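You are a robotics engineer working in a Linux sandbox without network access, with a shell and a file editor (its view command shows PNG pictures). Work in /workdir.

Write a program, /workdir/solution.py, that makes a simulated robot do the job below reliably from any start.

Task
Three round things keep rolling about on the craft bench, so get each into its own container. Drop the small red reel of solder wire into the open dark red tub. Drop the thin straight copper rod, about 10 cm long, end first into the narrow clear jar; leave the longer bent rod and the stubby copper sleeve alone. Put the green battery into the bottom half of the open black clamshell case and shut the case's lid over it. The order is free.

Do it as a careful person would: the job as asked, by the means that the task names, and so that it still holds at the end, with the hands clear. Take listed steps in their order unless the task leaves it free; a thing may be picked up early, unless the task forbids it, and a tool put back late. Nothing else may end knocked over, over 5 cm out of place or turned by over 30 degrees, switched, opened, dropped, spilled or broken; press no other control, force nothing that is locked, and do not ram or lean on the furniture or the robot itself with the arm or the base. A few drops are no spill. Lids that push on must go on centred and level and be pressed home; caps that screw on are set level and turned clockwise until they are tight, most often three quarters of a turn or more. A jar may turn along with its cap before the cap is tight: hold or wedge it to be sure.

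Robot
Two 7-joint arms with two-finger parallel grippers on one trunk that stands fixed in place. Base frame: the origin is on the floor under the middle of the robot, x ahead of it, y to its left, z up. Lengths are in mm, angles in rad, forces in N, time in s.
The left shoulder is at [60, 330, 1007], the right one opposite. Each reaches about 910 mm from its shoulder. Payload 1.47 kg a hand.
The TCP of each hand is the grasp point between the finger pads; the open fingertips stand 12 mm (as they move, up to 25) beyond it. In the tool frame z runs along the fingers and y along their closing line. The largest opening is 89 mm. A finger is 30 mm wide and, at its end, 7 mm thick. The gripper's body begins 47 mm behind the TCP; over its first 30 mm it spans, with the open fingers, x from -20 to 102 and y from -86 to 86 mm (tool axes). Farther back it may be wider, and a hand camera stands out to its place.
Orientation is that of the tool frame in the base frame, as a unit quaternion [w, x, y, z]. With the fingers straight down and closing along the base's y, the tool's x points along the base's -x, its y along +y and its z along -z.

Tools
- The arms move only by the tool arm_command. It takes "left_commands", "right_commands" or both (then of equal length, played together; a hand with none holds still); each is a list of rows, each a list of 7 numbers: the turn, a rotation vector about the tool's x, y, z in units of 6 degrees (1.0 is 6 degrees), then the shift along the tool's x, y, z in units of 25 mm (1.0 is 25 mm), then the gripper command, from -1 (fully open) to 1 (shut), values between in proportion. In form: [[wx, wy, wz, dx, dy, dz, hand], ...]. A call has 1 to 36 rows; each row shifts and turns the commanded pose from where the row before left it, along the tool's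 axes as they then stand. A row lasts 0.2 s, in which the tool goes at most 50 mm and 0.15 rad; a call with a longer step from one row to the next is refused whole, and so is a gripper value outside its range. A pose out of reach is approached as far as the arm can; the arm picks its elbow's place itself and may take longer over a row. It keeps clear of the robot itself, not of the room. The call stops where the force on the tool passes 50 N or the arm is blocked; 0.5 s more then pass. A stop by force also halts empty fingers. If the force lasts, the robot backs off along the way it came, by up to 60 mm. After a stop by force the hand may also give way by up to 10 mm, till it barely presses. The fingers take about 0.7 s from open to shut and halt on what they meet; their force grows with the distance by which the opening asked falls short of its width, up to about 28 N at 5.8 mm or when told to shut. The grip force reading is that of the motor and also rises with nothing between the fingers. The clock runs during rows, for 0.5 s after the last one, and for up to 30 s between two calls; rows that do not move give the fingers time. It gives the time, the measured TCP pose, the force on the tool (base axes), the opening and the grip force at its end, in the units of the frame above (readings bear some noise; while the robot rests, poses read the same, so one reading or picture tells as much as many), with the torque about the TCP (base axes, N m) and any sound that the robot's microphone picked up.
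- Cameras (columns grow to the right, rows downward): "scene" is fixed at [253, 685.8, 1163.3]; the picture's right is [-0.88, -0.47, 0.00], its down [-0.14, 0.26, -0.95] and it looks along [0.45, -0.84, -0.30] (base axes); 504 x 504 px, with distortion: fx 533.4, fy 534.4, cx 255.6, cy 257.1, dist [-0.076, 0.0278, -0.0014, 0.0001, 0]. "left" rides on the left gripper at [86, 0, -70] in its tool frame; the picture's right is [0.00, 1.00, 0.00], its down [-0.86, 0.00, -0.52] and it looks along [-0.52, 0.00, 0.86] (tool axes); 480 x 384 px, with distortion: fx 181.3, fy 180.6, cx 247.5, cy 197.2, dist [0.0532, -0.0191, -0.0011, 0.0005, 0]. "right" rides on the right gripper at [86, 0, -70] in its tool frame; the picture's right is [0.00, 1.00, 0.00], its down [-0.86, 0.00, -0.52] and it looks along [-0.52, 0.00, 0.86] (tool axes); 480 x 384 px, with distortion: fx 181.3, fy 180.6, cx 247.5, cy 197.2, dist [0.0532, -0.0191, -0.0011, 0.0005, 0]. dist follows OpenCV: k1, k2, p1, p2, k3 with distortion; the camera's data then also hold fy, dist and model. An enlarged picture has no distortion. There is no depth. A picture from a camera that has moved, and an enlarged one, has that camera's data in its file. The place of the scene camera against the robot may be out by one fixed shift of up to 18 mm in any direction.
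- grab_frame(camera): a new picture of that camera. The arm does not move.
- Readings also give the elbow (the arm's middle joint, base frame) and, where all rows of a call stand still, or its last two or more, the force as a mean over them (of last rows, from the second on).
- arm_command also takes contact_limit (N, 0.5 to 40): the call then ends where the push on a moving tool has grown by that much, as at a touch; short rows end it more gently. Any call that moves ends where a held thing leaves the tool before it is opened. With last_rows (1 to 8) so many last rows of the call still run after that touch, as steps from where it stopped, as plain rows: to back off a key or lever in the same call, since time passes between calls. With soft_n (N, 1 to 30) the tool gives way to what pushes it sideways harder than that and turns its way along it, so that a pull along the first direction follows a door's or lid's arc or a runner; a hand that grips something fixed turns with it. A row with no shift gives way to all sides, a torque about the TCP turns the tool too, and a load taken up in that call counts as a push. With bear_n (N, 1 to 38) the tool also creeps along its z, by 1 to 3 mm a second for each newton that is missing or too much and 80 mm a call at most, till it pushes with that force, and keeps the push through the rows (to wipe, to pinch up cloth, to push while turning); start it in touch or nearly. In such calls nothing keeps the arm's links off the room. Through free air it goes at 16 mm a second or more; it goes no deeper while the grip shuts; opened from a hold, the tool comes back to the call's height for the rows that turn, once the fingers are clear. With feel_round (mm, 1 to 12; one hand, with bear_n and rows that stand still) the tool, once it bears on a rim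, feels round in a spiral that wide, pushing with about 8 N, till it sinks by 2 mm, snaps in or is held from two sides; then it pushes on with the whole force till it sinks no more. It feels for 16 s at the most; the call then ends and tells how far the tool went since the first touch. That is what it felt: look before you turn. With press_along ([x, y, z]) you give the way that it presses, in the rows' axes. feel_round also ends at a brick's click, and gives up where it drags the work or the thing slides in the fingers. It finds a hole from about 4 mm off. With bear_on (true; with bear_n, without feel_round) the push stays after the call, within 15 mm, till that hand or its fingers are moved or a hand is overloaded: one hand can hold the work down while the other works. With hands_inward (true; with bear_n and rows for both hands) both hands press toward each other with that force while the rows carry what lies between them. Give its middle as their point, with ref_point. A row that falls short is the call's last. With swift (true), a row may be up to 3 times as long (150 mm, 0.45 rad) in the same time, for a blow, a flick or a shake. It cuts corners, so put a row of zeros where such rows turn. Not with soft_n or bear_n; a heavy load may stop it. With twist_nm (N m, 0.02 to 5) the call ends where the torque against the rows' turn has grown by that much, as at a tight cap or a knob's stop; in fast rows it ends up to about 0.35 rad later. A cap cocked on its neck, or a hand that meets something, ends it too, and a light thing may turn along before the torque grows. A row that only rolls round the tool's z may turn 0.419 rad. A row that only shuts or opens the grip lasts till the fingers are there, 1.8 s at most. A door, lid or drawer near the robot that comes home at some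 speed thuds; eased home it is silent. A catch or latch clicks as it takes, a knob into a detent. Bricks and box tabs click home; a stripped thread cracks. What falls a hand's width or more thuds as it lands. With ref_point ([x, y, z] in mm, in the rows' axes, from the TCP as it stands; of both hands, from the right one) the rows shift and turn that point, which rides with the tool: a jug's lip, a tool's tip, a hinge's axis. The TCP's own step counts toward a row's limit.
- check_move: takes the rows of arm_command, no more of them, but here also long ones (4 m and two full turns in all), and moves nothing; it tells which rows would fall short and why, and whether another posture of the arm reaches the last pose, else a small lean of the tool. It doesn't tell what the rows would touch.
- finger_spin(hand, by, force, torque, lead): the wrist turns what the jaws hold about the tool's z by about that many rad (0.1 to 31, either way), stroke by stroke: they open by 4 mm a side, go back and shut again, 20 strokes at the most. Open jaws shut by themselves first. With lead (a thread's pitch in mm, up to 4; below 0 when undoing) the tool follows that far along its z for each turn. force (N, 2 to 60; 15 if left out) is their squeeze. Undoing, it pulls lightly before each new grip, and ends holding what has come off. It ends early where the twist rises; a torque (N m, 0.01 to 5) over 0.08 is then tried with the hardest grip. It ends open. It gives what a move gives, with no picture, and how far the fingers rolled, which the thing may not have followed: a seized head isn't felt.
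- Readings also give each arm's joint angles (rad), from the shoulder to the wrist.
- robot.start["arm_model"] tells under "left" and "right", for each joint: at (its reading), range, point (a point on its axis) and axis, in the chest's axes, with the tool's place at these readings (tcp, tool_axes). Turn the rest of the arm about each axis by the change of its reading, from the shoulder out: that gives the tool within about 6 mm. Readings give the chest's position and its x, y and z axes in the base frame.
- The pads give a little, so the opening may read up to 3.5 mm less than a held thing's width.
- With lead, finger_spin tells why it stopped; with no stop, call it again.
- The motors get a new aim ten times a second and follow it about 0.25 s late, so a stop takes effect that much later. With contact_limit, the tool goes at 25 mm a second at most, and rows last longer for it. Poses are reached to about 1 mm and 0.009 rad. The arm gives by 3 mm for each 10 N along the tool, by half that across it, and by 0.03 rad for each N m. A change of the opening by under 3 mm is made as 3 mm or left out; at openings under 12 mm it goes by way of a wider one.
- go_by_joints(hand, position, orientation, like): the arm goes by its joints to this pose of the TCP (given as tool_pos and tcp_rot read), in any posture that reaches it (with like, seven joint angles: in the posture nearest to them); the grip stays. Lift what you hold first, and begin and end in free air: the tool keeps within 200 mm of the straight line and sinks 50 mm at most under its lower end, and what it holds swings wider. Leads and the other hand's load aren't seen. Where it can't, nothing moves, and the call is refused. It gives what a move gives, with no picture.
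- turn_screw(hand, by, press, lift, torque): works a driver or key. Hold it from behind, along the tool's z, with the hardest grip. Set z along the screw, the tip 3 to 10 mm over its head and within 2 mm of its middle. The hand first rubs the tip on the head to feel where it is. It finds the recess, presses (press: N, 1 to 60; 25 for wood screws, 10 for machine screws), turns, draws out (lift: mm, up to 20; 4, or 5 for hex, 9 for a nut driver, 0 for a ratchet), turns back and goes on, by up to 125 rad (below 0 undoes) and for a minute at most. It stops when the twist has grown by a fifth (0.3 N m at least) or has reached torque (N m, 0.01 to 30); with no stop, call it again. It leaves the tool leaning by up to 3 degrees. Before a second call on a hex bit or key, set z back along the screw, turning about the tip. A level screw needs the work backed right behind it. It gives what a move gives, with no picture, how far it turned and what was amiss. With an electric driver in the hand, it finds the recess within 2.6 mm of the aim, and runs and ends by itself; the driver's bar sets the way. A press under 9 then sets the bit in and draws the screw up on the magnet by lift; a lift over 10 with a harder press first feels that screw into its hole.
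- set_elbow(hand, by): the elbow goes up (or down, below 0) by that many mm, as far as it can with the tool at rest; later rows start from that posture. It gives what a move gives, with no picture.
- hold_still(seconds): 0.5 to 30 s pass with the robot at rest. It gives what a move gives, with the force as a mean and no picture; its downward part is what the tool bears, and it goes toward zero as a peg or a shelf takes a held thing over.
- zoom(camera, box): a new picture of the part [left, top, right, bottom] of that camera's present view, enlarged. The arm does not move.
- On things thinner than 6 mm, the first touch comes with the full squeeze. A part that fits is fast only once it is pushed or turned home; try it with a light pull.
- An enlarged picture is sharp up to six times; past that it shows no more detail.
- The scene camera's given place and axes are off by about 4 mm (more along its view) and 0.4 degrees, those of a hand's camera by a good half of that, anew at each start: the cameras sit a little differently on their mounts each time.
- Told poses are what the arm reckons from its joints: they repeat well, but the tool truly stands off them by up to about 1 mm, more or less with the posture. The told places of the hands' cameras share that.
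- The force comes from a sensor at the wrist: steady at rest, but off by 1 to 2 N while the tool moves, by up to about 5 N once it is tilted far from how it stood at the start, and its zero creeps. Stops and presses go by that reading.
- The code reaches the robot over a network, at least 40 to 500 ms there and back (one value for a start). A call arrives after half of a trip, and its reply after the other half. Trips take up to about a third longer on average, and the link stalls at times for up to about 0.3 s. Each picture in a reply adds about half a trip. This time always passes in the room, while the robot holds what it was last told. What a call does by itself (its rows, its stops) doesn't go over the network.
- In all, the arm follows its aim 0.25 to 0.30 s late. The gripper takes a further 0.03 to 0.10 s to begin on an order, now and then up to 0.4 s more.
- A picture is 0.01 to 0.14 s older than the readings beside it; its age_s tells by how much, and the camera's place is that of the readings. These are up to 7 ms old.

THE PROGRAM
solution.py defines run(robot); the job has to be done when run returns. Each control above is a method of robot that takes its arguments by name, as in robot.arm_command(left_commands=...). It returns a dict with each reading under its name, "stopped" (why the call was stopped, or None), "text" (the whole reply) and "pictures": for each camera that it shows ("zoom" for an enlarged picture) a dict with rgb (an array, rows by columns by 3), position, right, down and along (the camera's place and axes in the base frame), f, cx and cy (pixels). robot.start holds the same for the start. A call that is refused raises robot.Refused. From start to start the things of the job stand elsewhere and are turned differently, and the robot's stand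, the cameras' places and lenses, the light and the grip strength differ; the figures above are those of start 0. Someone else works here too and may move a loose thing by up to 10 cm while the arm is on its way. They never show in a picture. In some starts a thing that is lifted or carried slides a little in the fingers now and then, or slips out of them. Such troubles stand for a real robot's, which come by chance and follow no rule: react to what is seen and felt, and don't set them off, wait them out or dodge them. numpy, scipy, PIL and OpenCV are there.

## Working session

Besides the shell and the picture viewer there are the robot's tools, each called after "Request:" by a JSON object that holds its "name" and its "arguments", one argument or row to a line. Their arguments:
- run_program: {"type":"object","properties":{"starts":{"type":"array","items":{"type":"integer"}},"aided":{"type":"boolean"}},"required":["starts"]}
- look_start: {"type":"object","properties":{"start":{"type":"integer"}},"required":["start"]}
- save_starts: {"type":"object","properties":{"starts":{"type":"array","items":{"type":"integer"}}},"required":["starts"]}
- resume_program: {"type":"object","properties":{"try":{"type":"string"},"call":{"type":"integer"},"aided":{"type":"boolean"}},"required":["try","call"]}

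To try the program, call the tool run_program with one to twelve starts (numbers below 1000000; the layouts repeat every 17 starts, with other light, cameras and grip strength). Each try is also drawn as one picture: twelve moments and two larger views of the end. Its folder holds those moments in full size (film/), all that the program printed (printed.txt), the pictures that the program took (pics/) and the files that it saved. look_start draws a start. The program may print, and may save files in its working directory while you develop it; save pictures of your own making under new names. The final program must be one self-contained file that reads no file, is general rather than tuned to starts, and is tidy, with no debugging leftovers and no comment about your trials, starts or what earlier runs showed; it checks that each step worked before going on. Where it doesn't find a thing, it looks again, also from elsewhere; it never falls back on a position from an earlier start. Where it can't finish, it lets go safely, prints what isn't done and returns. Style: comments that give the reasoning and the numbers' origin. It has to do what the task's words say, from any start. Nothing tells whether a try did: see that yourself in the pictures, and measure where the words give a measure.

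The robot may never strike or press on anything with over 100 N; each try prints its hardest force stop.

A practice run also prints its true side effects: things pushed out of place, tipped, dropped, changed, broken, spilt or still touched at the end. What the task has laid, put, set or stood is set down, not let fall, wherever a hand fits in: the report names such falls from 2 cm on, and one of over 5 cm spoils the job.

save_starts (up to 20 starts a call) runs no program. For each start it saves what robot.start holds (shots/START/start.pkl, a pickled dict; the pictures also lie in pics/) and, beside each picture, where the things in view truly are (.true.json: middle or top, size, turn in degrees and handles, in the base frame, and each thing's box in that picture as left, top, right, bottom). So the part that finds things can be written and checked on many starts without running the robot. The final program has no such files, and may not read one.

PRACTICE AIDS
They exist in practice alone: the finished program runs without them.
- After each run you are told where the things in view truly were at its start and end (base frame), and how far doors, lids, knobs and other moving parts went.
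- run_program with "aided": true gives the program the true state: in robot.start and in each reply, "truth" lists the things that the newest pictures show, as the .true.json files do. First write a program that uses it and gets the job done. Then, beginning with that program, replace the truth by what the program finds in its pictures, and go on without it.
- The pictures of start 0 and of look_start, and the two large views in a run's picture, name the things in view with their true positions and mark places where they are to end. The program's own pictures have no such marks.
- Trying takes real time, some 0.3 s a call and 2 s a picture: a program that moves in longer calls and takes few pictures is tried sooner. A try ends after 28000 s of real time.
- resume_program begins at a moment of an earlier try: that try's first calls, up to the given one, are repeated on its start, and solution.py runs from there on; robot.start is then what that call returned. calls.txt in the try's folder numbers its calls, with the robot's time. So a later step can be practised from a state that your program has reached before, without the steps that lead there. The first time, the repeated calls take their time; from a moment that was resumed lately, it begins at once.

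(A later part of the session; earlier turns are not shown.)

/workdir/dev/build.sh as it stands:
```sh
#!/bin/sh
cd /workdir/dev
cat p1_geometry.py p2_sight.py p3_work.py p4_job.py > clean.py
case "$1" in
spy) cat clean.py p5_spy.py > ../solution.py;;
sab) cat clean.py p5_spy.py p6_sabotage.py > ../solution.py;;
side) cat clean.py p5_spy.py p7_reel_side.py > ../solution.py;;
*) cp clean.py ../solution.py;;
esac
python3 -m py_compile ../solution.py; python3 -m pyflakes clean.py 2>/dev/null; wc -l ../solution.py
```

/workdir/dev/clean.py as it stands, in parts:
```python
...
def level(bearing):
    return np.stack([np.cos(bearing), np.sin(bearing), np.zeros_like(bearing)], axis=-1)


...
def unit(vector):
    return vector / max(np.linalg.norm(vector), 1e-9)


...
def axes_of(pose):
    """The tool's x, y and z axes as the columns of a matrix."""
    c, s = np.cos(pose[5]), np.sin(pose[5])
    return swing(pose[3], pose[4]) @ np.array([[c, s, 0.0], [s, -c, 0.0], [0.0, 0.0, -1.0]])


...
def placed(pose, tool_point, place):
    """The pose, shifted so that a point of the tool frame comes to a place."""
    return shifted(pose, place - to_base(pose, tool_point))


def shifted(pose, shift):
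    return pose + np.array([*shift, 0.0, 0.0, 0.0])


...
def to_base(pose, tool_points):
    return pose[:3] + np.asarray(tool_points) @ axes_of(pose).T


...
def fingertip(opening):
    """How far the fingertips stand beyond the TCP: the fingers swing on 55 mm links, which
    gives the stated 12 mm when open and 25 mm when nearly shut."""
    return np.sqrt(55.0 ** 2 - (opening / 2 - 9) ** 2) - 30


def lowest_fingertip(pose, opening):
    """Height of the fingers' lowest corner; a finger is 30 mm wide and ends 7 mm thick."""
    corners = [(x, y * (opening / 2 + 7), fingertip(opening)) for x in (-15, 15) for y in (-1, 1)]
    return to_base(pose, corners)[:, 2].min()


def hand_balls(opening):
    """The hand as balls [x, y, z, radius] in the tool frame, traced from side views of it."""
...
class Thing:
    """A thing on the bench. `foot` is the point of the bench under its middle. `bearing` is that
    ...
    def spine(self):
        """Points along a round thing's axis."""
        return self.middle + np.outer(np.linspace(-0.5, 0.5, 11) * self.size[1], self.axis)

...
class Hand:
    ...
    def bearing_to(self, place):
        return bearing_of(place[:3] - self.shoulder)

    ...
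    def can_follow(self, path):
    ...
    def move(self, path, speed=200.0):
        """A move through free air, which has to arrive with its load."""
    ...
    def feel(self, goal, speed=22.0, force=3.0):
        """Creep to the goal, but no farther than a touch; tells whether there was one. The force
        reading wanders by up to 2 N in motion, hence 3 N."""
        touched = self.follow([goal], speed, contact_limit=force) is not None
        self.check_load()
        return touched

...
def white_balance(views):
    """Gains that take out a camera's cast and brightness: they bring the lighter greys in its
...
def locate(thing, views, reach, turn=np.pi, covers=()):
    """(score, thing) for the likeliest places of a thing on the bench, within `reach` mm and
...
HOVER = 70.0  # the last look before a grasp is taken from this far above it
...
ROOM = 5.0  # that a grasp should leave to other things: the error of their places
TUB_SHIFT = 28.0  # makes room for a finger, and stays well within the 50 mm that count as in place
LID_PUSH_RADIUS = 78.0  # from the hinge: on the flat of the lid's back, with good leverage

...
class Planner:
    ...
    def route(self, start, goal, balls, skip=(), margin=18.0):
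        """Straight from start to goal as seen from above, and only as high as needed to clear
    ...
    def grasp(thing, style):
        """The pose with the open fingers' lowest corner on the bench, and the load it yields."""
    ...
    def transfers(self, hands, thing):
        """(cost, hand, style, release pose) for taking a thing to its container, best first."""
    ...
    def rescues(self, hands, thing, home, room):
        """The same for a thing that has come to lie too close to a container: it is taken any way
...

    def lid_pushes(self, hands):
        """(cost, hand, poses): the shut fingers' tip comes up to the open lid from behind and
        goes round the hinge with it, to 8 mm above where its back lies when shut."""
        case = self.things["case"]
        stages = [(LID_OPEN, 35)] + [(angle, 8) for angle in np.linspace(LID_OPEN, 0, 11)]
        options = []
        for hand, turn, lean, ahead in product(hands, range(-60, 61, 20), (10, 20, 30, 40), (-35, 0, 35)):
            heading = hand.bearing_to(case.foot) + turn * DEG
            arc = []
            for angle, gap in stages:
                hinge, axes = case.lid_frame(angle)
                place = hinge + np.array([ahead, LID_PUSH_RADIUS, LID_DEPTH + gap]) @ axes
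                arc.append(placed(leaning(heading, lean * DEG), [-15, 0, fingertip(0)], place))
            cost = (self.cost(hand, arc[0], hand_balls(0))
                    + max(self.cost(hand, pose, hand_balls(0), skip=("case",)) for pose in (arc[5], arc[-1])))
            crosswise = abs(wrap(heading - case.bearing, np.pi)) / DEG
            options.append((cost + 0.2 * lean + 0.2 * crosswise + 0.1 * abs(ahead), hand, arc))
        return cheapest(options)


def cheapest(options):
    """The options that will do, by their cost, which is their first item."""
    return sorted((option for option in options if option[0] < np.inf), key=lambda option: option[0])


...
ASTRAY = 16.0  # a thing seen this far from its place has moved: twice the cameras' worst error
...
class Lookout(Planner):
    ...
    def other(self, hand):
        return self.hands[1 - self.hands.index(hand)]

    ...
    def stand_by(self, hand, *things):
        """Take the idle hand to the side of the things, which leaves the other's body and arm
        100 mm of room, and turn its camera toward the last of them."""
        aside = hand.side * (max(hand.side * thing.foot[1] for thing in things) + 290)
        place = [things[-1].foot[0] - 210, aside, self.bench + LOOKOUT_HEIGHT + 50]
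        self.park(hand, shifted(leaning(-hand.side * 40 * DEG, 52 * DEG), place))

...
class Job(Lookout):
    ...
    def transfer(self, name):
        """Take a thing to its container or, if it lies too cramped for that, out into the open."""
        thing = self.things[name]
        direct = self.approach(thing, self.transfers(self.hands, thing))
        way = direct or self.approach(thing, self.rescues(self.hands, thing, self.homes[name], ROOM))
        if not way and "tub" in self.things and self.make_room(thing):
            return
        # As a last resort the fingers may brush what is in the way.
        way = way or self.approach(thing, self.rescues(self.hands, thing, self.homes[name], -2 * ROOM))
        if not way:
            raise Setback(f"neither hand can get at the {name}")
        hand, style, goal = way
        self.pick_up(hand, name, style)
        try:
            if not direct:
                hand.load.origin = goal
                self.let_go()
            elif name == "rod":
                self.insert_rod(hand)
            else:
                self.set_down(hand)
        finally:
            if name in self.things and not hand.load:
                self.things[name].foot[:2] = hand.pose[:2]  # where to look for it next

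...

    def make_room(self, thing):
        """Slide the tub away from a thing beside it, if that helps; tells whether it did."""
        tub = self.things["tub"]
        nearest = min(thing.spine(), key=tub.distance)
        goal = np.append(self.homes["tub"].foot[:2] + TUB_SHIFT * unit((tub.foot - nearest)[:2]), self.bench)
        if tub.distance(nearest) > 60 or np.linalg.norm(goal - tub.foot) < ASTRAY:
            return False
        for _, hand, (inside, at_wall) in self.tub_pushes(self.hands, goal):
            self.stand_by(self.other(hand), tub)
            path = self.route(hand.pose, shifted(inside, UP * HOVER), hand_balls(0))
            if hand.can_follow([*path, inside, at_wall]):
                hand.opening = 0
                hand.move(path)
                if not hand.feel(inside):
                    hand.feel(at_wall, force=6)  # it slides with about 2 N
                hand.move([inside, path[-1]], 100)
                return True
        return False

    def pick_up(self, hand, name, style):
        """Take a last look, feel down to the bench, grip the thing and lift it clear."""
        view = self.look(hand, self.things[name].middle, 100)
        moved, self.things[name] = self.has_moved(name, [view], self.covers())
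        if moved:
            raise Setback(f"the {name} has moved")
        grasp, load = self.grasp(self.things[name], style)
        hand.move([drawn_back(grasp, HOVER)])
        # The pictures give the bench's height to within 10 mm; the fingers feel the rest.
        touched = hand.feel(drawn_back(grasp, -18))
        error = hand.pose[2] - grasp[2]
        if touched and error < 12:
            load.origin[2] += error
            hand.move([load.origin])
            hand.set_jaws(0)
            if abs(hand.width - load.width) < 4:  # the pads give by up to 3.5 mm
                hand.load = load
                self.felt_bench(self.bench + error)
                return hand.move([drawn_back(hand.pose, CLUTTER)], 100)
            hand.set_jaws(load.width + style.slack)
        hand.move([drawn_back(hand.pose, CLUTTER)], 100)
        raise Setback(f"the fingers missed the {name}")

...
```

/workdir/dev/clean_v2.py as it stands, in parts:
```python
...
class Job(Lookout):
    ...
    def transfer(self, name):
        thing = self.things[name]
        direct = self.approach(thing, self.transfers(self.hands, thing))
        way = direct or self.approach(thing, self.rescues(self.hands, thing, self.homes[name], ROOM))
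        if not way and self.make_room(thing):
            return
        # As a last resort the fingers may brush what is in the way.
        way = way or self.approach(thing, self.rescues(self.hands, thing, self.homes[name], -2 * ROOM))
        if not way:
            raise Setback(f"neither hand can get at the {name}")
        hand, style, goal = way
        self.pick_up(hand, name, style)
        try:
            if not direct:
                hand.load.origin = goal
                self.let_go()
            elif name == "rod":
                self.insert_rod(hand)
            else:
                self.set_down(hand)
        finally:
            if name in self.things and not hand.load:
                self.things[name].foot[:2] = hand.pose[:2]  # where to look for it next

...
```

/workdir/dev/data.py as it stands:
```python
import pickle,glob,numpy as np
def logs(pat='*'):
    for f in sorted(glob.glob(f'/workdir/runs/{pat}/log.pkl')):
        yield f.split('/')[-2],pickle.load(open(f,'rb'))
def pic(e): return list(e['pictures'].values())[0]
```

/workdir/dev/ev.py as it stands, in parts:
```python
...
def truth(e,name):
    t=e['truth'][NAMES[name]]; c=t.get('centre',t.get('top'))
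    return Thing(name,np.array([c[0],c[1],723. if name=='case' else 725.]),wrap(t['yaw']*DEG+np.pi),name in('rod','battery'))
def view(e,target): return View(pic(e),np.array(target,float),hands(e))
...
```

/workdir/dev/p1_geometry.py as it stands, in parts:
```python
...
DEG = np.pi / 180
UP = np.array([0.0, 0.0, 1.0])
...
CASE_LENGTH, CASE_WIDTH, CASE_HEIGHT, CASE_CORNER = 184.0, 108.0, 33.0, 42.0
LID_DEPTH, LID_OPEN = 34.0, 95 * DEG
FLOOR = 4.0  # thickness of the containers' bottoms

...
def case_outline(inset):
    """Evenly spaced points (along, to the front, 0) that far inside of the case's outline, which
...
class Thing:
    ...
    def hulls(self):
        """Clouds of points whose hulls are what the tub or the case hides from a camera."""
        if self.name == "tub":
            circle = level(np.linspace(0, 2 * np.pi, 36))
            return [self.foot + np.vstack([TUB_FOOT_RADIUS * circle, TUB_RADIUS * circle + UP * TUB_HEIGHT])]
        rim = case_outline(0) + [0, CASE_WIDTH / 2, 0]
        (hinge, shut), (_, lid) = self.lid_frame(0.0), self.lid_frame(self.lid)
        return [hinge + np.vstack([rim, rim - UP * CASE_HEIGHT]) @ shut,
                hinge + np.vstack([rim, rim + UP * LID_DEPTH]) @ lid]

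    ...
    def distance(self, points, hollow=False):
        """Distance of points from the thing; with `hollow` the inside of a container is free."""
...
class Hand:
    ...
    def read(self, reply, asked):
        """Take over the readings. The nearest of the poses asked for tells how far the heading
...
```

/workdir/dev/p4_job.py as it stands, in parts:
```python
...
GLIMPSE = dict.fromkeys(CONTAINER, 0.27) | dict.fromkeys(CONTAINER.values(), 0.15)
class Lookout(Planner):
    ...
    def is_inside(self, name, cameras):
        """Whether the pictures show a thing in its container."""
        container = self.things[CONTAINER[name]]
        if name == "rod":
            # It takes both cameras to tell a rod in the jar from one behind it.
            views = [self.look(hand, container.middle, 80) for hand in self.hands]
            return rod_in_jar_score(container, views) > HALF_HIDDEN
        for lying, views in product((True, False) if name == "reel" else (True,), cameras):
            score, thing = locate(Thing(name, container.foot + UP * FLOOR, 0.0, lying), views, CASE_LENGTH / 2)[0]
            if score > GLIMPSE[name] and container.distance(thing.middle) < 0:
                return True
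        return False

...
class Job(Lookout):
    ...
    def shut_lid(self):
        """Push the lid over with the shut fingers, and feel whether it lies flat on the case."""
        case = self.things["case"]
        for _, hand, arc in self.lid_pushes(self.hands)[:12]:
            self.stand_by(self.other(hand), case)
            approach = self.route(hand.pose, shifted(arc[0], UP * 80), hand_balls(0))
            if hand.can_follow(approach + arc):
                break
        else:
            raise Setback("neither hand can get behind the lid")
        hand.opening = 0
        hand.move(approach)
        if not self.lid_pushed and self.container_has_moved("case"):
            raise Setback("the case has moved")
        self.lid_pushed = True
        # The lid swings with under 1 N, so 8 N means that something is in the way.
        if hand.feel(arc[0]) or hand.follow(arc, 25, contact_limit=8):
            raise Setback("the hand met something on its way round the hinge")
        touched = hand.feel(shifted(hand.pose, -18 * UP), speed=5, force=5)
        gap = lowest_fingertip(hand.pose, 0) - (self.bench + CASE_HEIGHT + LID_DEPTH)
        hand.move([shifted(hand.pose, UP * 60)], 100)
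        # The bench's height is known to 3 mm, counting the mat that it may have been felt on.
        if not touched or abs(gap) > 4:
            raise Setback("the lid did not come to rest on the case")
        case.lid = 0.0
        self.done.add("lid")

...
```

```bash
cd /workdir; cat dev/ev.py; cat dev/p5_spy.py; cat dev/p6_sabotage.py; cat dev/t20.py; cat dev/t30.py; cat dev/feas.py; ls runs | tail -5; ls runs/021_start3008
```

```text
import sys,time; sys.path.insert(0,'/workdir/dev')
from data import *; from montage import montage
exec(open('/workdir/dev/p1_geometry.py').read()+open('/workdir/dev/p2_sight.py').read())
np.set_printoptions(suppress=True,linewidth=200,precision=2)
NAMES={'reel':'solder wire reel','tub':'dark red tub','battery':'rechargeable battery','rod':'short copper rod','jar':'clear parts jar','case':'shell case'}
class H:
    def __init__(s,st,n):
        w,x,y,z=st[n+'_tcp_rot']; s.pose=pose_from(np.array(st[n+'_tool_pos']),Rotation.from_quat([x,y,z,w]).as_matrix(),0); s.width=st[n+'_gripper_width']; s.name=n
def hands(e): return [H(e['state'],n) for n in('left','right')]
def truth(e,name):
    t=e['truth'][NAMES[name]]; c=t.get('centre',t.get('top'))
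    return Thing(name,np.array([c[0],c[1],723. if name=='case' else 725.]),wrap(t['yaw']*DEG+np.pi),name in('rod','battery'))
def view(e,target): return View(pic(e),np.array(target,float),hands(e))
def overlay(v,model,middle,axis,gamma=0.8):
    im=(255*(v.rgb/255)**gamma).astype(np.uint8)
    across=unit(np.cross(UP if model.name=='case' else v.eye-middle,axis)); F=np.stack([axis,across,np.cross(axis,across)])
    for parts,c in ((model.curves,(0,255,255)),([model.inside],(255,255,0)),(model.outside,(255,0,255))):
        for part in parts:
            for u in v.pixels(middle+part@F): cv2.circle(im,tuple(int(x) for x in np.clip(u*16,-1e5,1e5).round()),12,c,-1,cv2.LINE_AA,4)
    return im
def entry(log,n): return [e for e in log if e['n']==n][0]


import pickle, time, inspect
NAMES={'reel':'solder wire reel','tub':'dark red tub','battery':'rechargeable battery','rod':'short copper rod','jar':'clear parts jar','case':'shell case'}
class Spy:
    """logs every call; the truth is only printed, never used"""
    def __init__(s,robot):
        s.r=robot; s.start=robot.start; s.Refused=robot.Refused; s.truth={}; s.n=0; s.log=[]; s.last=robot.start; s.note(robot.start,'start',{})
    def note(s,r,name,kw):
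        if 'left_tool_pos' in r: s.last=r
        for t in r.get('truth',[]):
            o=s.truth.get(t['name']); s.truth[t['name']]=t
            if o and 'centre' in t and np.linalg.norm(np.subtract(o['centre'],t['centre']))>3 and 'lid' not in t['name'] and min(np.linalg.norm(np.subtract(t['centre'],s.last[h+'_tool_pos']))/(75 if 'rod' in t['name'] else 40)+10*(s.last[h+'_grip_force']<10)+10*(s.last[h+'_gripper_width']<2) for h in('left','right'))>1:
                say('   MOVED',t['name'],o['centre'],'->',t['centre'],t.get('yaw'),t.get('tilt'))
        if r.get('stopped') and 'as much as was asked' not in r['stopped']: print('   STOPPED',s.n,r['stopped'])
        if r.get('heard'): say('   HEARD',r['heard'])
        if r.get('pictures'): s.log.append(dict(n=s.n,tag=[f.function for f in inspect.stack(0)[2:9]],kw=kw,pictures=r['pictures'],truth=dict(s.truth),state={k:v for k,v in s.last.items() if k not in('pictures','truth','text','arm_model')}))
    def __getattr__(s,name):
        def call(**kw):
            s.n+=1; r=getattr(s.r,name)(**kw); s.note(r,name,kw); return r
        return call
SPY=None; NOTES=[]
def say(*a): NOTES.append(f"{SPY.n if SPY else 0} "+' '.join(map(str,a)))
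def err(t):
    T=SPY.truth.get(NAMES[t.name])
    if not T: return np.round(t.foot[:2])
    return np.round(t.foot[:2]-T.get('centre',T.get('top'))[:2]).astype(int)
_locate=locate
def locate(thing,views,reach,*a,**k):
    r=_locate(thing,views,reach,*a,**k); s,t=r[0]
    far=max([s2 for s2,t2 in r if np.linalg.norm(t2.foot-t.foot)>ASTRAY],default=0)
    say(' loc',inspect.stack(0)[1].function,t.name,'lying' if t.lying else '',len(views),int(reach),f'{s:.2f} next {far:.2f}',err(t),round(t.bearing/DEG)); return r
_held=locate_held_rod
def locate_held_rod(load,pose,views):
    s,l=_held(load,pose,views); T=SPY.truth.get(NAMES['rod'])
    say(' held',f'{s:.2f}','tip change',np.round(l.free_end-load.free_end),'angle',round(np.arctan2(l.axis[2],l.axis[0])/DEG),'err',np.round(to_base(pose,l.middle)-T['centre']) if T else '',T and (T['yaw'],T['tilt'])); return s,l
_injar=rod_in_jar_score
def rod_in_jar_score(j,v):
    s=_injar(j,v); say(' injar',round(s,2)); return s
_feel=Hand.feel
def feel(self,goal,*a,**k):
    t=_feel(self,goal,*a,**k); say(' feel',inspect.stack(0)[1].function,self.name,t,'dz',round(self.pose[2]-goal[2],1),'tip',round(lowest_fingertip(self.pose,self.width),1),'w',self.width,np.round(self.pose[3:]/DEG)); return t
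Hand.feel=feel
_cf=Hand.can_follow
def cf(self,path):
    r=_cf(self,path)
    if not r: say(' cannot',inspect.stack(0)[1].function,self.name,np.round(path[-1][:3]),np.round(path[-1][3:]/DEG))
    return r
Hand.can_follow=cf
_lg=Job.let_go
def lg(self):
    import sys; say('SETBACK',sys.exc_info()[1]); _lg(self)
Job.let_go=lg
_approach=Job.approach
def approach(self,thing,options):
    w=_approach(self,thing,options)
    say(' approach',thing.name,len(options),w and (w[0].name,[round(x/DEG) for x in(w[1].turn,w[1].lean,w[1].roll)],w[1].slack,round(w[1].shift))); return w
Job.approach=approach
def run(robot):
    global SPY
    SPY=Spy(robot)
    try: Job(SPY).work()
    finally:
        pickle.dump(SPY.log,open('log.pkl','wb')); open('notes.txt','w').write('\n'.join(NOTES)+'\n')


# dev only: puts things into awkward places before their turn (uses the truth for the set-up alone)
_transfer=Job.transfer
RNG=None; DONE=set()
def body(t):
    rad,L=t.size
    if t.name=='reel': return np.array([[*t.middle,27.]])
    return np.array([[*(t.middle+t.axis*s),rad] for s in np.linspace(rad-L/2,L/2-rad,9)])
def awkward(self,name):
    home=self.things[name]
    for _ in range(200):
        goal=home.foot+level(RNG.uniform(0,2*np.pi))*RNG.uniform(60,100); turn=RNG.uniform(-np.pi/2,np.pi/2)
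        for share in np.linspace(0,1,50):
            u=replace(home,foot=home.foot+share*(goal-home.foot),bearing=home.bearing+turn*share)
            b=body(u); g=min((o.distance(b[:,:3])-b[:,3]).min() for k,o in self.things.items() if k!=name)
            if g<2: break
            last=u; gap=g
        if gap<25 and not self.transfers(self.hands,last): return last
def transfer(self,name):
    global RNG
    if RNG is None: RNG=np.random.default_rng(int(SPY.start['pictures']['left']['rgb'].sum()))
    if name in('battery','rod') and name not in DONE:
        DONE.add(name); home=self.things[name]; T=awkward(self,name); tub0=np.array(SPY.truth[NAMES['tub']]['centre'])
        opts=[(c,h,s,self.grasp(T,s)[1].origin) for c,h,s,_ in self.rescues(self.hands,T,home,-18)]
        opts=[o for o in opts if self.grasp_cost(o[1],home,o[2],3)<np.inf]
        way=self.approach(home,opts)
        print('SABOTAGE',name,np.round(T.foot[:2]),round(T.bearing/DEG),bool(way))
        if way:
            hand,style,goal=way; self.pick_up(hand,name,style)
            goal=self.grasp(replace(T,foot=np.array([*T.foot[:2],self.bench])),style)[1].origin
            hand.move(self.route(hand.pose,drawn_back(goal,70),hand.balls(),(name,)),100); hand.follow([shifted(goal,UP*1.5)],25)
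            hand.release(6); hand.follow([drawn_back(hand.pose,70)],60)
            self.survey(*LOOKOUTS[0]); d=(tub0-SPY.truth[NAMES['tub']]['centre'])*[1,1,0]
            if np.linalg.norm(d)>3:
                hand=self.hands[0]; hand.opening=0; c=np.array([*SPY.truth[NAMES['tub']]['centre'][:2],self.bench])
                p=placed(leaning(bearing_of(d)+(np.pi if d[0]<0 else 0),0),[0,0,25],c+UP*60)
                hand.move(self.route(hand.pose,shifted(p,UP*50),hand.balls())); hand.follow([p,shifted(p,unit(d)*(np.linalg.norm(d)+45)),p,shifted(p,UP*60)],40)
                self.survey(*LOOKOUTS[0])
            print('   now',SPY.truth[NAMES[name]]['centre'],SPY.truth[NAMES[name]]['yaw'],'tub',SPY.truth[NAMES['tub']]['centre'],'nudged',np.round(-d[:2]),'call',SPY.n); say('SABOTAGED')
            return
    _transfer(self,name)
Job.transfer=transfer
import pickle,sys,glob
sys.path.insert(0,'/workdir/dev')
from clean import *
class R: pass
r=R(); r.start=pickle.load(open(glob.glob('/workdir/shots/*/start.pkl')[0],'rb'))
J=Job(r); J.bench=725.
for dx in (0,50):
    f=lambda x,y: np.array([x+dx,y,725.])
    J.things=dict(reel=Thing('reel',f(609,-45)),battery=Thing('battery',f(610,90),0,True),rod=Thing('rod',f(680,15),0,True),tub=Thing('tub',f(740,150)),jar=Thing('jar',f(800,20)),case=Thing('case',f(746,-136),18*DEG))
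    RNG=np.random.default_rng(0); self=J; home=J.things['reel']; n=[0,0]
    for _ in range(300):
        hand=self.hands[RNG.integers(2)]
        style=Style(hand.bearing_to(home.foot)+RNG.uniform(-2,2)-home.bearing,-22*DEG,0,24,0)
        if self.grasp_cost(hand,home,style,5)==np.inf: continue
        n[0]+=1
        g,load=self.grasp(home,style)
        place=home.foot+level(RNG.uniform(0,2*np.pi))*RNG.uniform(0,70)
        if place[0]<575: continue
        goal=placed(leaning(g[5]+RNG.uniform(-1,1),55*DEG),load.middle,place+UP*28)
        if self.cost(hand,goal,np.vstack([hand_balls(75),load.balls()]),('reel',),room=4)==np.inf: continue
        n[1]+=1
    print(dx,n)
exec(open('/workdir/dev/ev.py').read())
L=pickle.load(open('/workdir/runs/021_start3008/log.pkl','rb'))
e=L[-1]
for k,t in e['truth'].items():
    if 'case' in k or 'rod' in k or 'mat' in k: print(k,{a:b for a,b in t.items() if a not in('name','box')})
es=[e for e in L if 'survey' in e['tag']]
ims=[]
for n in (177,189,199):
    e=entry(L,n); v=view(e,[780,10,725]); c=truth(L[4],'case'); c.lid=0; c.foot[2]=725
    im=(255*(v.rgb/255)**0.55).astype(np.uint8); u=v.pixels(c.middle).astype(int); S=3
    im=cv2.resize(im,None,fx=S,fy=S,interpolation=cv2.INTER_CUBIC)
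    for h in c.hulls(): cv2.polylines(im,[cv2.convexHull(((v.pixels(h)+.5)*S).astype(np.int32))],True,(0,255,255),1)
    x0=int(np.clip(u[0]*S-300,0,480*S-450)); y0=max(u[1]*S-270,0); ims.append(im[y0:y0+560,x0:x0+450])
montage(ims,3)
import sys,pickle,time
exec(open('/workdir/dev/clean.py').read())
np.set_printoptions(suppress=True,precision=1,linewidth=200)
class R: pass
r=R(); r.start=pickle.load(open('/workdir/shots/0/start.pkl','rb'))
hands=[Hand(r,'left'),Hand(r,'right')]
rng=np.random.default_rng(int(sys.argv[3]) if len(sys.argv)>3 else 0)
def scene(d):
    P=Planner(); P.bench=724.
    P.things={'reel':Thing('reel',np.array([609,-45,724.])+d),'tub':Thing('tub',np.array([740,150,724.])+d),'jar':Thing('jar',np.array([800,20,724.])+d),'case':Thing('case',np.array([746,-136,724.])+d,18*DEG),'battery':Thing('battery',np.array([610,90,724.])+d,0,True),'rod':Thing('rod',np.array([680,15,724.])+d,0,True)}
    return P
def body(t):
    rad,L=t.size
    if t.name=='reel': return np.array([[*t.middle,27.]])
    return np.array([[*(t.middle+t.axis*s),rad] for s in np.linspace(rad-L/2,L/2-rad,9)])
name=sys.argv[1]; N=int(sys.argv[2]); bad=[]; n=0
while n<N:
    d=np.array([rng.choice([0,0,50]),rng.choice([0,0,-50,50,100]),0.]); P=scene(d); t=P.things[name]
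    t.foot=t.foot+level(rng.uniform(0,2*np.pi))*rng.uniform(50,100)
    if name!='reel': t.bearing=rng.uniform(-np.pi/2,np.pi/2)
    if name!='reel': P.things.pop('reel')
    if name=='rod': P.things.pop('battery'); P.things['case'].lid=0.
    home=scene(d).things[name]; goal=t.foot.copy()
    # slide toward the goal until it touches something
    for share in np.linspace(0,1,50):
        u=replace(t,foot=home.foot+share*(goal-home.foot),bearing=t.bearing*share)
        b=body(u); g=min((o.distance(b[:,:3])-b[:,3]).min() for k,o in P.things.items() if k!=name)
        if g<0: break
        last=u; gap=g
    t=P.things[name]=last
    if t.foot[0]-d[0]<545: continue
    n+=1; o=P.transfers(hands,t)
    if not o:
        how='rescue'; o=P.rescues(hands,t,home,ROOM)
        tub=P.things['tub']; near=min(t.spine(),key=tub.distance)
        if not o and tub.distance(near)<60:
            goal=tub.foot+TUB_SHIFT*unit((tub.foot-near)*[1,1,0]); assert P.tub_pushes(hands,goal); tub.foot=goal
            how='push+direct'; o=P.transfers(hands,t)
            if not o: how='push+rescue'; o=P.rescues(hands,t,home,ROOM)
        if not o: how+='+brush'; o=P.rescues(hands,t,home,-2*ROOM)
        bad.append(how if o else 'NONE')
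        if o:
            c,h,st,rest=o[0]; g,l=P.grasp(t,st); b=hand_balls(l.width+st.slack); G=P.gaps(to_base(g,b[:,:3]),b[:,3],(name,))
        if 'brush' in how: print(d[:2],t.foot[:2]-d[:2],round(t.bearing/DEG),'gap',round(gap),how,o and (round(c),h.name,round(st.turn/DEG),round(st.lean/DEG),round(st.roll/DEG),int(st.shift),'room',round(G)))
import collections
print(name,collections.Counter(bad),'of',N)
020_start3009
020_start3010
020_start3011
020_start3012
021_start3008
calls.txt
film
film.png
log.pkl
notes.txt
pics
printed.txt
solution.py
```

```bash
cd /workdir; cat runs/021_start3008/printed.txt | head -50; sed -n 100,150p runs/021_start3008/calls.txt | cut -c1-150
```

```text
Starting over: the lid did not come to rest on the case
Starting over: the lid did not come to rest on the case
Starting over: the fingers missed the rod
Not done: the rod is not in the jar.
100 214.6 s arm_command
101 214.7 s check_move
102 218.2 s arm_command
103 222.7 s arm_command
104 230.5 s arm_command
105 231.5 s arm_command
106 235.6 s arm_command
107 236.9 s arm_command
108 237.0 s check_move
109 240.8 s arm_command
110 240.9 s check_move
111 243.9 s arm_command
112 244.0 s zoom
113 244.1 s zoom
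114 244.3 s zoom
115 244.4 s zoom
116 254.3 s zoom
117 254.6 s zoom
118 254.8 s zoom
119 255.0 s zoom
120 267.0 s check_move
121 270.0 s arm_command
122 270.1 s check_move
123 273.2 s arm_command
124 273.2 s zoom
125 274.4 s arm_command
126 279.0 s arm_command
127 279.8 s arm_command
128 281.4 s arm_command
129 283.1 s arm_command
130 284.3 s arm_command
131 284.4 s check_move
132 287.4 s arm_command
133 287.5 s check_move
134 290.5 s arm_command
135 290.6 s zoom
136 290.7 s zoom
137 290.9 s zoom
138 291.1 s zoom
139 300.6 s zoom
140 300.9 s zoom
141 301.1 s zoom
142 301.3 s zoom
143 313.9 s check_move
144 315.9 s arm_command
145 316.0 s check_move
146 318.0 s arm_command
147 318.1 s zoom
148 318.2 s zoom
149 318.5 s zoom
150 318.6 s zoom
```

```bash
cd /workdir/dev; python3 - <<'EOF'
import re
def sub(path, old, new):
    s=open(path).read(); assert s.count(old)==1,(path,old,s.count(old)); open(path,'w').write(s.replace(old,new))
sub('p1_geometry.py','''LID_DEPTH, LID_OPEN = 34.0, 95 * DEG
''','''CASE_TAPER = 12.0  # both halves narrow by this much a side toward their backs
LID_DEPTH, LID_OPEN = 34.0, 95 * DEG
''')
sub('p1_geometry.py','''        rim = case_outline(0) + [0, CASE_WIDTH / 2, 0]
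''','''        # The backs are drawn in by 4 mm more, the error of the case's place, so that a thing
        # under the overhang is not covered up.
        rim, back = (case_outline(inset) + [0, CASE_WIDTH / 2, 0] for inset in (0, CASE_TAPER + 4))
''')
sub('p1_geometry.py','''        return [hinge + np.vstack([rim, rim - UP * CASE_HEIGHT]) @ shut,
                hinge + np.vstack([rim, rim + UP * LID_DEPTH]) @ lid]''','''        return [hinge + np.vstack([rim, back - UP * CASE_HEIGHT]) @ shut,
                hinge + np.vstack([rim, back + UP * LID_DEPTH]) @ lid]''')
sub('p4_job.py','''        # The bench's height is known to 3 mm, counting the mat that it may have been felt on.
        if not touched or abs(gap) > 4:''','''        # The bench's height is known to 4 mm, and the case may stand 3 mm lower than the mat on
        # which that was felt.
        if not touched or not -7 < gap < 4:''')
sub('p4_job.py','''            if score > GLIMPSE[name] and container.distance(thing.middle) < 0:
''','''            # Inside, its middle is 18 mm or more within the outline; under the overhang, 5 at most.
            if score > GLIMPSE[name] and container.distance(thing.middle) < -11:
''')
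EOF
cat > t31.py <<'EOF'
exec(open('/workdir/dev/ev.py').read())
L=pickle.load(open('/workdir/runs/021_start3008/log.pkl','rb'))
es=[e for e in L if 'survey' in e['tag'] and e['n']>170]
print([e['n'] for e in es])
rod=truth(L[-1],'rod'); print(rod)
for off in ([0,0,0],[0,4,0],[0,-4,0],[4,6,0]):
  c=truth(L[4],'case'); c.lid=0; c.foot[2]=725; c.foot+=off; tub=truth(L[4],'tub')
  covers=c.hulls()+tub.hulls()
  for k in range(0,len(es),2):
    vs=[view(e,[700,0,725]) for e in es[k:k+2]]; g=white_balance(vs)
    for v in vs: v.rgb*=g
    home=truth(L[4],'rod')
    s,t=locate(home,vs,130,covers=covers)[0]
    print(off,es[k]['n'],round(s,2),np.round(t.foot-rod.foot),round(t.bearing/DEG))
EOF
python3 t31.py; grep -n "" ../runs/021_start3008/notes.txt | sed -n '95,135p'
```

```text
[176, 177, 178, 179, 188, 189, 190, 191, 198, 199, 200, 201]
Thing(name='rod', foot=array([774.,  10., 725.]), bearing=0.3141592653589793, lying=True, lid=1.6580627893946132)
[0, 0, 0] 176 0.77 [-4.  0.  0.] 17
[0, 0, 0] 178 0.13 [ 63. 217.   0.] 53
[0, 0, 0] 188 0.63 [-4. -0.  0.] 18
[0, 0, 0] 190 0.0 [-60.  95.   0.] -97
[0, 0, 0] 198 0.62 [-2. -2.  0.] 18
[0, 0, 0] 200 0.09 [-34. 121.   0.] -67
[0, 4, 0] 176 0.61 [-3. -1.  0.] 16
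[0, 4, 0] 178 0.13 [ 63. 217.   0.] 53
[0, 4, 0] 188 0.53 [1. 0. 0.] 18
[0, 4, 0] 190 0.0 [-60.  95.   0.] -97
[0, 4, 0] 198 0.53 [-4.  1.  0.] 18
[0, 4, 0] 200 0.09 [-34. 121.   0.] -67
[0, -4, 0] 176 0.82 [-2. -1.  0.] 18
[0, -4, 0] 178 0.13 [ 63. 217.   0.] 53
[0, -4, 0] 188 0.76 [-1. -1.  0.] 18
[0, -4, 0] 190 0.0 [-60.  95.   0.] -97
[0, -4, 0] 198 0.71 [-4.  1.  0.] 18
[0, -4, 0] 200 0.09 [-34. 121.   0.] -67
[4, 6, 0] 176 0.62 [-4. -1.  0.] 18
[4, 6, 0] 178 0.12 [ 63. 216.   0.] 33
[4, 6, 0] 188 0.51 [-6. -2.  0.] 19
[4, 6, 0] 190 0.0 [-60.  95.   0.] -97
[4, 6, 0] 198 0.52 [-2.  1.  0.] 18
[4, 6, 0] 200 0.09 [-34. 121.   0.] -67
95:60  loc has_moved case  2 9 0.49 next 0.00 [ 2 -1] 17
96:60  loc has_moved case  2 130 0.49 next 0.41 [ 2 -1] 17
97:61    MOVED rechargeable battery [760.0, -46.0, 734.0] -> [759.0, -49.0, 734.0] 154.0 23
98:63  loc is_inside battery lying 1 92 0.89 next 0.00 [ 2 -3] -26
99:71  loc sightings tub  2 560 0.71 next 0.00 [-12  -3] 0
100:71  loc sightings tub  2 560 0.37 next 0.29 [6 0] 0
101:71  loc <genexpr> tub  2 12 0.70 next 0.00 [-12  -3] 0
102:71  loc <genexpr> tub  2 12 0.37 next 0.19 [6 0] 0
103:71  loc <genexpr> tub  2 12 0.70 next 0.27 [-12  -3] 0
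104:71  loc <genexpr> tub  2 12 0.37 next 0.00 [6 0] 0
105:71  loc sightings case  2 560 0.78 next 0.58 [-7  2] 18
106:71  loc sightings case  2 560 0.76 next 0.56 [ 3 -4] 18
107:71  loc <genexpr> case  2 12 0.78 next 0.00 [-7  2] 18
108:71  loc <genexpr> case  2 12 0.76 next 0.00 [ 2 -4] 18
109:71  loc <genexpr> case  2 12 0.76 next 0.00 [-7  1] 18
110:71  loc <genexpr> case  2 12 0.76 next 0.00 [ 3 -4] 18
111:71  loc sightings jar  4 560 0.30 next 0.27 [-2 -4] 0
112:72  loc <genexpr> jar  1 12 0.53 next 0.00 [-5 -3] 0
113:73  loc <genexpr> jar  1 12 0.39 next 0.25 [ 8 -1] 0
114:75  injar 0.02
115:75  loc sightings rod lying 2 560 0.95 next 0.70 [-2 -2] 0
116:75  loc sightings rod lying 2 560 0.96 next 0.60 [ 6 -2] 0
117:75  loc <genexpr> rod lying 2 12 0.95 next 0.00 [-2 -2] 0
118:75  loc <genexpr> rod lying 2 12 0.96 next 0.00 [ 6 -2] 0
119:75  loc <genexpr> rod lying 2 12 0.95 next 0.00 [-2 -2] 0
120:75  loc <genexpr> rod lying 2 12 0.97 next 0.00 [ 7 -2] 0
121:81  loc has_moved case  2 9 0.64 next 0.00 [-8 -4] 19
122:81  loc has_moved case  2 130 0.64 next 0.50 [-8 -4] 19
123:82  feel shut_lid right False dz 1.0 tip 832.1 w 0.0 [28. 11. 22.]
124:85  feel shut_lid right True dz 5.3 tip 789.1 w 0.0 [28. 11. 21.]
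125:86 SETBACK the lid did not come to rest on the case
126:94  loc sightings tub  2 560 0.70 next 0.38 [-12  -2] 0
127:94  loc sightings tub  2 560 0.37 next 0.27 [ 6 -1] 0
128:94  loc <genexpr> tub  2 12 0.70 next 0.00 [-12  -2] 0
129:94  loc <genexpr> tub  2 12 0.37 next 0.19 [6 0] 0
130:94  loc <genexpr> tub  2 12 0.70 next 0.31 [-12  -2] 0
131:94  loc <genexpr> tub  2 12 0.37 next 0.00 [6 0] 0
132:94  loc sightings case  2 560 0.47 next 0.44 [-10   7] -153
133:94  loc sightings case  2 560 0.53 next 0.52 [28 19] 17
134:94  loc <genexpr> case  2 12 0.47 next 0.00 [-10   7] -153
135:94  loc <genexpr> case  2 12 0.30 next 0.00 [-11 -13] -142
```

```bash
cd /workdir/dev; python3 - <<'EOF'
def sub(path, old, new):
    s=open(path).read(); assert s.count(old)==1,(path,old,s.count(old)); open(path,'w').write(s.replace(old,new))
sub('p3_work.py','''TUB_SHIFT = 28.0  # makes room for a finger, and stays well within the 50 mm that count as in place
''','''SLIDE = 28.0  # of a container: makes room for a finger, and is well within the 50 mm allowed
''')
sub('p3_work.py','''    def lid_pushes(self, hands):''','''    def case_pushes(self, hands, goal):
        """The same for the case, from outside. The shut fingers lean toward it, so that only their
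        tips touch, in the middle of the bottom half's front and at a height that clears a battery."""
        case = self.things["case"]
        way = -level(case.bearing + np.pi / 2)
        options = []
        for hand, turn, lean in product(hands, range(-90, 91, 30), (20, 30, 40)):
            pose = np.array([0, 0, 0, *(lean * DEG * way[:2]), hand.bearing_to(case.foot) + turn * DEG])
            to_wall = CASE_WIDTH / 2 + np.abs(way @ axes_of(pose))[:2] @ [15, 7]
            poses = [placed(pose, [0, 0, fingertip(0)], place - way * to_wall) for place in (case.foot - 12 * way, goal)]
            poses = [shifted(pose, UP * (self.bench + 20 - lowest_fingertip(pose, 0))) for pose in poses]
            cost = max(self.cost(hand, poses[0], hand_balls(0)), self.cost(hand, poses[1], hand_balls(0), ("case",)))
            options.append((cost + 0.2 * lean + 0.05 * abs(turn), hand, poses))
        return cheapest(options)

    def lid_pushes(self, hands):''')
s=open('p4_job.py').read()
a=s.index('    def make_room(self, thing):'); b=s.index('    def pick_up(')
s=s[:a]+'''    def make_room(self, thing):
        """Slide the tub or the case away from a thing beside it, if that has not been done yet;
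        tells whether it did."""
        gaps = [(self.things[name].distance(thing.spine()).min(), name) for name in ("tub", "case")
                if name in self.things]
        for gap, name in sorted(gaps):
            container = self.things[name]
            if name == "tub":
                away = unit((container.foot - min(thing.spine(), key=container.distance)) * [1, 1, 0])
            else:
                away = -level(container.bearing + np.pi / 2)  # pushed off its middle, it would turn
            goal = np.append((self.homes[name].foot + SLIDE * away)[:2], self.bench)
            if gap < 60 and np.linalg.norm(goal - container.foot) > ASTRAY and self.slide(container, goal):
                return True
        return False

    def slide(self, container, goal):
        pushes = self.tub_pushes if container.name == "tub" else self.case_pushes
        for _, hand, (start, end) in pushes(self.hands, goal)[:12]:
            self.stand_by(self.other(hand), container)
            path = self.route(hand.pose, shifted(start, UP * HOVER), hand_balls(0))
            if hand.can_follow([*path, start, end]):
                hand.opening = 0
                hand.move(path)
                if not hand.feel(start) and not hand.feel(end, force=6):  # it slides with about 2 N
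                    container.foot = goal
                hand.move([start, path[-1]], 100)
                return True
        return False

'''+s[b:]
s=s.replace('''        if not way and "tub" in self.things and self.make_room(thing):''','''        if not way and self.make_room(thing):''')
open('p4_job.py','w').write(s)
EOF
cat > feas.py <<'EOF'
import sys,pickle,time
exec(open('/workdir/dev/clean.py').read())
np.set_printoptions(suppress=True,precision=1,linewidth=200)
class R: pass
r=R(); r.start=pickle.load(open('/workdir/shots/0/start.pkl','rb'))
hands=[Hand(r,'left'),Hand(r,'right')]
rng=np.random.default_rng(int(sys.argv[3]) if len(sys.argv)>3 else 0)
AT=len(sys.argv)>4
def scene(d):
    P=Job(r); P.bench=724.
    P.things={'reel':Thing('reel',np.array([609,-45,724.])+d),'tub':Thing('tub',np.array([740,150,724.])+d),'jar':Thing('jar',np.array([800,20,724.])+d),'case':Thing('case',np.array([746,-136,724.])+d,18*DEG),'battery':Thing('battery',np.array([610,90,724.])+d,0,True),'rod':Thing('rod',np.array([680,15,724.])+d,0,True)}
    P.homes={k:replace(t,foot=t.foot.copy()) for k,t in P.things.items()}
    def slide(c,goal):
        o=(P.tub_pushes if c.name=='tub' else P.case_pushes)(hands,goal)
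        P.how+=c.name+('' if o else '(cannot)')+'+'
        if o: c.foot=goal
        return bool(o)
    P.slide=slide; P.how=''
    return P
def body(t):
    rad,L=t.size
    if t.name=='reel': return np.array([[*t.middle,27.]])
    return np.array([[*(t.middle+t.axis*s),rad] for s in np.linspace(rad-L/2,L/2-rad,9)])
def gap_of(P,u):
    b=body(u); return min((o.distance(b[:,:3])-b[:,3]).min()+({'rod':9,'battery':7,'reel':1}[name] if k=='case' else 0) for k,o in P.things.items() if k!=name)
name=sys.argv[1]; N=int(sys.argv[2]); bad=[]; n=0
while n<N:
    d=np.array([rng.choice([0,0,50]),rng.choice([0,0,-50,50,100]),0.]); P=scene(d); t=P.things[name]
    if name!='reel': P.things.pop('reel')
    if name=='rod': P.things.pop('battery'); P.things['case'].lid=0.
    home=P.homes[name]
    if AT:
        c=P.things['case']; f=level(c.bearing+np.pi/2)
        t.foot=c.foot+level(c.bearing)*rng.uniform(-90,70)+f*rng.uniform(100,110); t.bearing=c.bearing+rng.normal()*rng.choice([0.02,0.3])
        if gap_of(P,t)<0: continue
        for _ in range(100):
            u=replace(t,foot=t.foot-f); g=gap_of(P,u)
            if g<0: break
            t=u; gap=g
        P.things[name]=t
    else:
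        t.foot=t.foot+level(rng.uniform(0,2*np.pi))*rng.uniform(50,100)
        if name!='reel': t.bearing=rng.uniform(-np.pi/2,np.pi/2)
        goal=t.foot.copy()
        for share in np.linspace(0,1,50):
            u=replace(t,foot=home.foot+share*(goal-home.foot),bearing=t.bearing*share); g=gap_of(P,u)
            if g<0: break
            last=u; gap=g
        t=P.things[name]=last
    if t.foot[0]-d[0]<545: continue
    n+=1
    while True:
        how='direct'; o=P.transfers(hands,t)
        if not o: how='rescue'; o=P.rescues(hands,t,home,ROOM)
        if o or not P.make_room(t): break
    if not o: how='brush'; o=P.rescues(hands,t,home,-2*ROOM)
    bad.append(P.how+(how if o else 'NONE'))
    if how=='brush':
        if o: c,h,st,rest=o[0]; g,l=P.grasp(t,st); b=hand_balls(l.width+st.slack); G=P.gaps(to_base(g,b[:,:3]),b[:,3],(name,))
        print(d[:2],t.foot[:2]-d[:2],round(t.bearing/DEG),'gap',round(gap),bad[-1],o and (round(c),h.name,round(st.turn/DEG),round(st.lean/DEG),round(st.roll/DEG),int(st.shift),'room',round(G)))
import collections
print(name,collections.Counter(bad),'of',N)
EOF
./build.sh; nproc; (python3 feas.py rod 40 0 at > /tmp/f1 & python3 feas.py battery 40 0 at > /tmp/f2 & python3 feas.py reel 40 0 at > /tmp/f3 & python3 feas.py rod 150 1 > /tmp/f4 & wait); cat /tmp/f[1-4]
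```

```text
1356 ../solution.py
2
Still running in the background as job /tmp/bash_jobs.1000/29936b8ed03c (pid 5928).
```

```bash
cat /tmp/f[1-4]; cat /tmp/bash_jobs.1000/29936b8ed03c/stderr
```

```text
[50. 50.] [ 686.5 -104.4] 18 gap 0 case+brush (85, 'right', 0, 45, 0, -43, 'room', -4)
[50. 50.] [734.7 -78.4] 6 gap 1 case+brush (84, 'right', 0, 30, -4, -43, 'room', -5)
[0. 0.] [709.5 -96. ] 20 gap 1 case+brush (149, 'right', 0, 60, -4, -43, 'room', -7)
[ 50. -50.] [735.9 -77.4] 5 gap 1 case(cannot)+NONE []
[ 50. 100.] [746.3 -73.3] 1 gap 1 case+brush (48, 'left', 0, 30, -4, -43, 'room', 3)
[  0. 100.] [755.  -81.3] 18 gap 1 case+NONE []
[0. 0.] [735.9 -88.4] 18 gap 0 case+NONE []
[  0. 100.] [ 680.1 -106.7] 20 gap 0 case+brush (72, 'right', 0, 45, 0, -43, 'room', -2)
[ 50. -50.] [ 681.8 -105.6] 29 gap 1 case(cannot)+brush (172, 'right', 0, 60, -4, -43, 'room', -10)
[50.  0.] [ 669.2 -113.1] 30 gap 0 case(cannot)+brush (75, 'right', 0, 0, -4, -43, 'room', -4)
[ 0. 50.] [706.8 -97.2] 20 gap 0 case+brush (138, 'right', 0, 60, -4, -43, 'room', -5)
[  0. -50.] [725.9 -91.2] 18 gap 1 case+NONE []
[ 50. 100.] [792.2 -68.3] 20 gap 1 case+NONE []
[  0. 100.] [718.2 -93.2] 19 gap 1 case+NONE []
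[ 50. 100.] [727.1 -90.2] 17 gap 0 case+NONE []
[50.  0.] [755.1 -76.1] 25 gap 1 case(cannot)+NONE []
[50.  0.] [760.6 -79.6] 19 gap 0 case(cannot)+NONE []
[0. 0.] [773.1 -75. ] 19 gap 1 case+NONE []
[  0. 100.] [ 679.9 -106.8] 20 gap 0 case+brush (71, 'right', 0, 45, 0, -43, 'room', -2)
[0. 0.] [734.3 -83.6] 24 gap 1 case+brush (111, 'right', 0, 15, -4, 21, 'room', -10)
[  0. -50.] [794.5 -71.1] 9 gap 1 case+NONE []
[  0. 100.] [ 693.4 -101.8] 18 gap 1 case+brush (103, 'right', 0, 45, -4, -43, 'room', -3)
[50.  0.] [792.  -72.4] -7 gap 1 case(cannot)+NONE []
[  0. 100.] [ 683.1 -105.5] 18 gap 0 case+brush (75, 'right', 0, 45, 0, -43, 'room', -2)
[ 50. 100.] [705.4 -97.6] 19 gap 1 case+brush (129, 'right', 0, 60, -4, -43, 'room', -4)
[ 50. -50.] [ 674.7 -107.4] 17 gap 1 case(cannot)+brush (76, 'right', 0, 0, 0, -43, 'room', -3)
[  0. -50.] [731.3 -86. ] 13 gap 0 case+brush (112, 'right', 0, 15, -4, -43, 'room', -10)
[ 50. 100.] [735.  -87.9] 17 gap 1 case+NONE []
[ 50. -50.] [733.2 -88.6] 19 gap 0 case(cannot)+NONE []
[0. 0.] [719.4 -86.4] 10 gap 1 case+brush (85, 'right', 0, 60, -4, -43, 'room', 1)
rod Counter({'case+brush': 13, 'case+NONE': 9, 'case(cannot)+NONE': 5, 'rescue': 4, 'direct': 3, 'case(cannot)+brush': 3, 'case+rescue': 2, 'case+direct': 1}) of 40
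[ 50. -50.] [735.9 -77.4] 5 gap 1 case(cannot)+NONE []
[  0. 100.] [753.4 -76.5] 18 gap 0 case+brush (68, 'left', 0, 15, -20, 18, 'room', 0)
[0. 0.] [734.  -82.7] 18 gap 0 case+brush (63, 'right', 0, 15, -20, 18, 'room', 0)
[ 50. -50.] [679.9 -99.9] 29 gap 0 case(cannot)+NONE []
[50.  0.] [ 667.  -106.4] 30 gap 1 case(cannot)+NONE []
[50.  0.] [ 659.7 -107. ] 19 gap 1 case(cannot)+brush (105, 'right', 0, 45, -20, -18, 'room', -6)
[  0. 100.] [716.7 -88.4] 19 gap 0 case+brush (68, 'left', 0, 15, -20, 18, 'room', 0)
[50.  0.] [754.4 -74.2] 25 gap 0 case(cannot)+NONE []
[50.  0.] [758.7 -73.9] 19 gap 1 case(cannot)+NONE []
[0. 0.] [771.5 -70.2] 19 gap 0 case+brush (63, 'right', 0, 15, -20, -9, 'room', 0)
[ 50. -50.] [781.4 -65.2] 23 gap 1 case(cannot)+brush (156, 'right', 0, 30, -20, 18, 'room', -10)
[50.  0.] [790.1 -66.7] -7 gap 0 case(cannot)+NONE []
battery Counter({'case+direct': 19, 'case+rescue': 8, 'case(cannot)+NONE': 6, 'case+brush': 4, 'case(cannot)+brush': 2, 'rescue': 1}) of 40
[50. 50.] [727.9 -57.5] 6 gap 0 case(cannot)+brush (66, 'left', -61, 45, 0, 0, 'room', 0)
[ 50. -50.] [729.1 -56.5] 5 gap 1 case(cannot)+brush (69, 'left', -66, 60, 4, 0, 'room', 6)
[ 50. 100.] [739.8 -53.4] 1 gap 1 case(cannot)+brush (77, 'left', -52, 45, 0, 0, 'room', -2)
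[  0. 100.] [708.6 -63.7] 19 gap 0 case(cannot)+brush (43, 'left', -103, 15, 0, 0, 'room', 2)
[ 50. 100.] [717.6 -60.7] 17 gap 0 case(cannot)+brush (51, 'left', -99, 30, 4, 0, 'room', 4)
[50.  0.] [747.  -51.4] 25 gap 0 case(cannot)+brush (119, 'left', -82, 60, 4, 0, 'room', -7)
[50.  0.] [751.  -50.1] 19 gap 0 case(cannot)+brush (147, 'right', -58, 60, 4, 0, 'room', -9)
[  0. 100.] [721.1 -59.4] -7 gap 1 case(cannot)+brush (40, 'left', -77, 15, 0, 0, 'room', 3)
[ 50. -50.] [774.  -42.3] 23 gap 1 case(cannot)+NONE []
[ 50. 100.] [695.8 -68.1] 19 gap 0 case(cannot)+brush (51, 'left', -102, 30, 0, 0, 'room', 3)
[ 50. 100.] [725.4 -58.4] 17 gap 0 case(cannot)+brush (75, 'left', -69, 30, 0, 0, 'room', -3)
[ 50. -50.] [723.6 -59.1] 19 gap 0 case(cannot)+brush (59, 'left', -80, 45, 4, 0, 'room', 4)
reel Counter({'direct': 19, 'case(cannot)+brush': 11, 'case+direct': 6, 'rescue': 3, 'case(cannot)+NONE': 1}) of 40
[50.  0.] [754.5   0.8] -69 gap 21 case(cannot)+tub+case(cannot)+brush (89, 'left', 0, 30, 4, -21, 'room', -3)
[50.  0.] [723.3  65.9] -60 gap 2 tub+brush (59, 'left', 0, 30, 4, 43, 'room', 1)
[50.  0.] [765.2 -15.8] 86 gap 4 case(cannot)+NONE []
rod Counter({'direct': 117, 'rescue': 19, 'case+direct': 6, 'tub+rescue': 3, 'case(cannot)+tub+case(cannot)+brush': 1, 'tub+brush': 1, 'case(cannot)+NONE': 1, 'case+rescue': 1, 'tub+direct': 1}) of 150
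```

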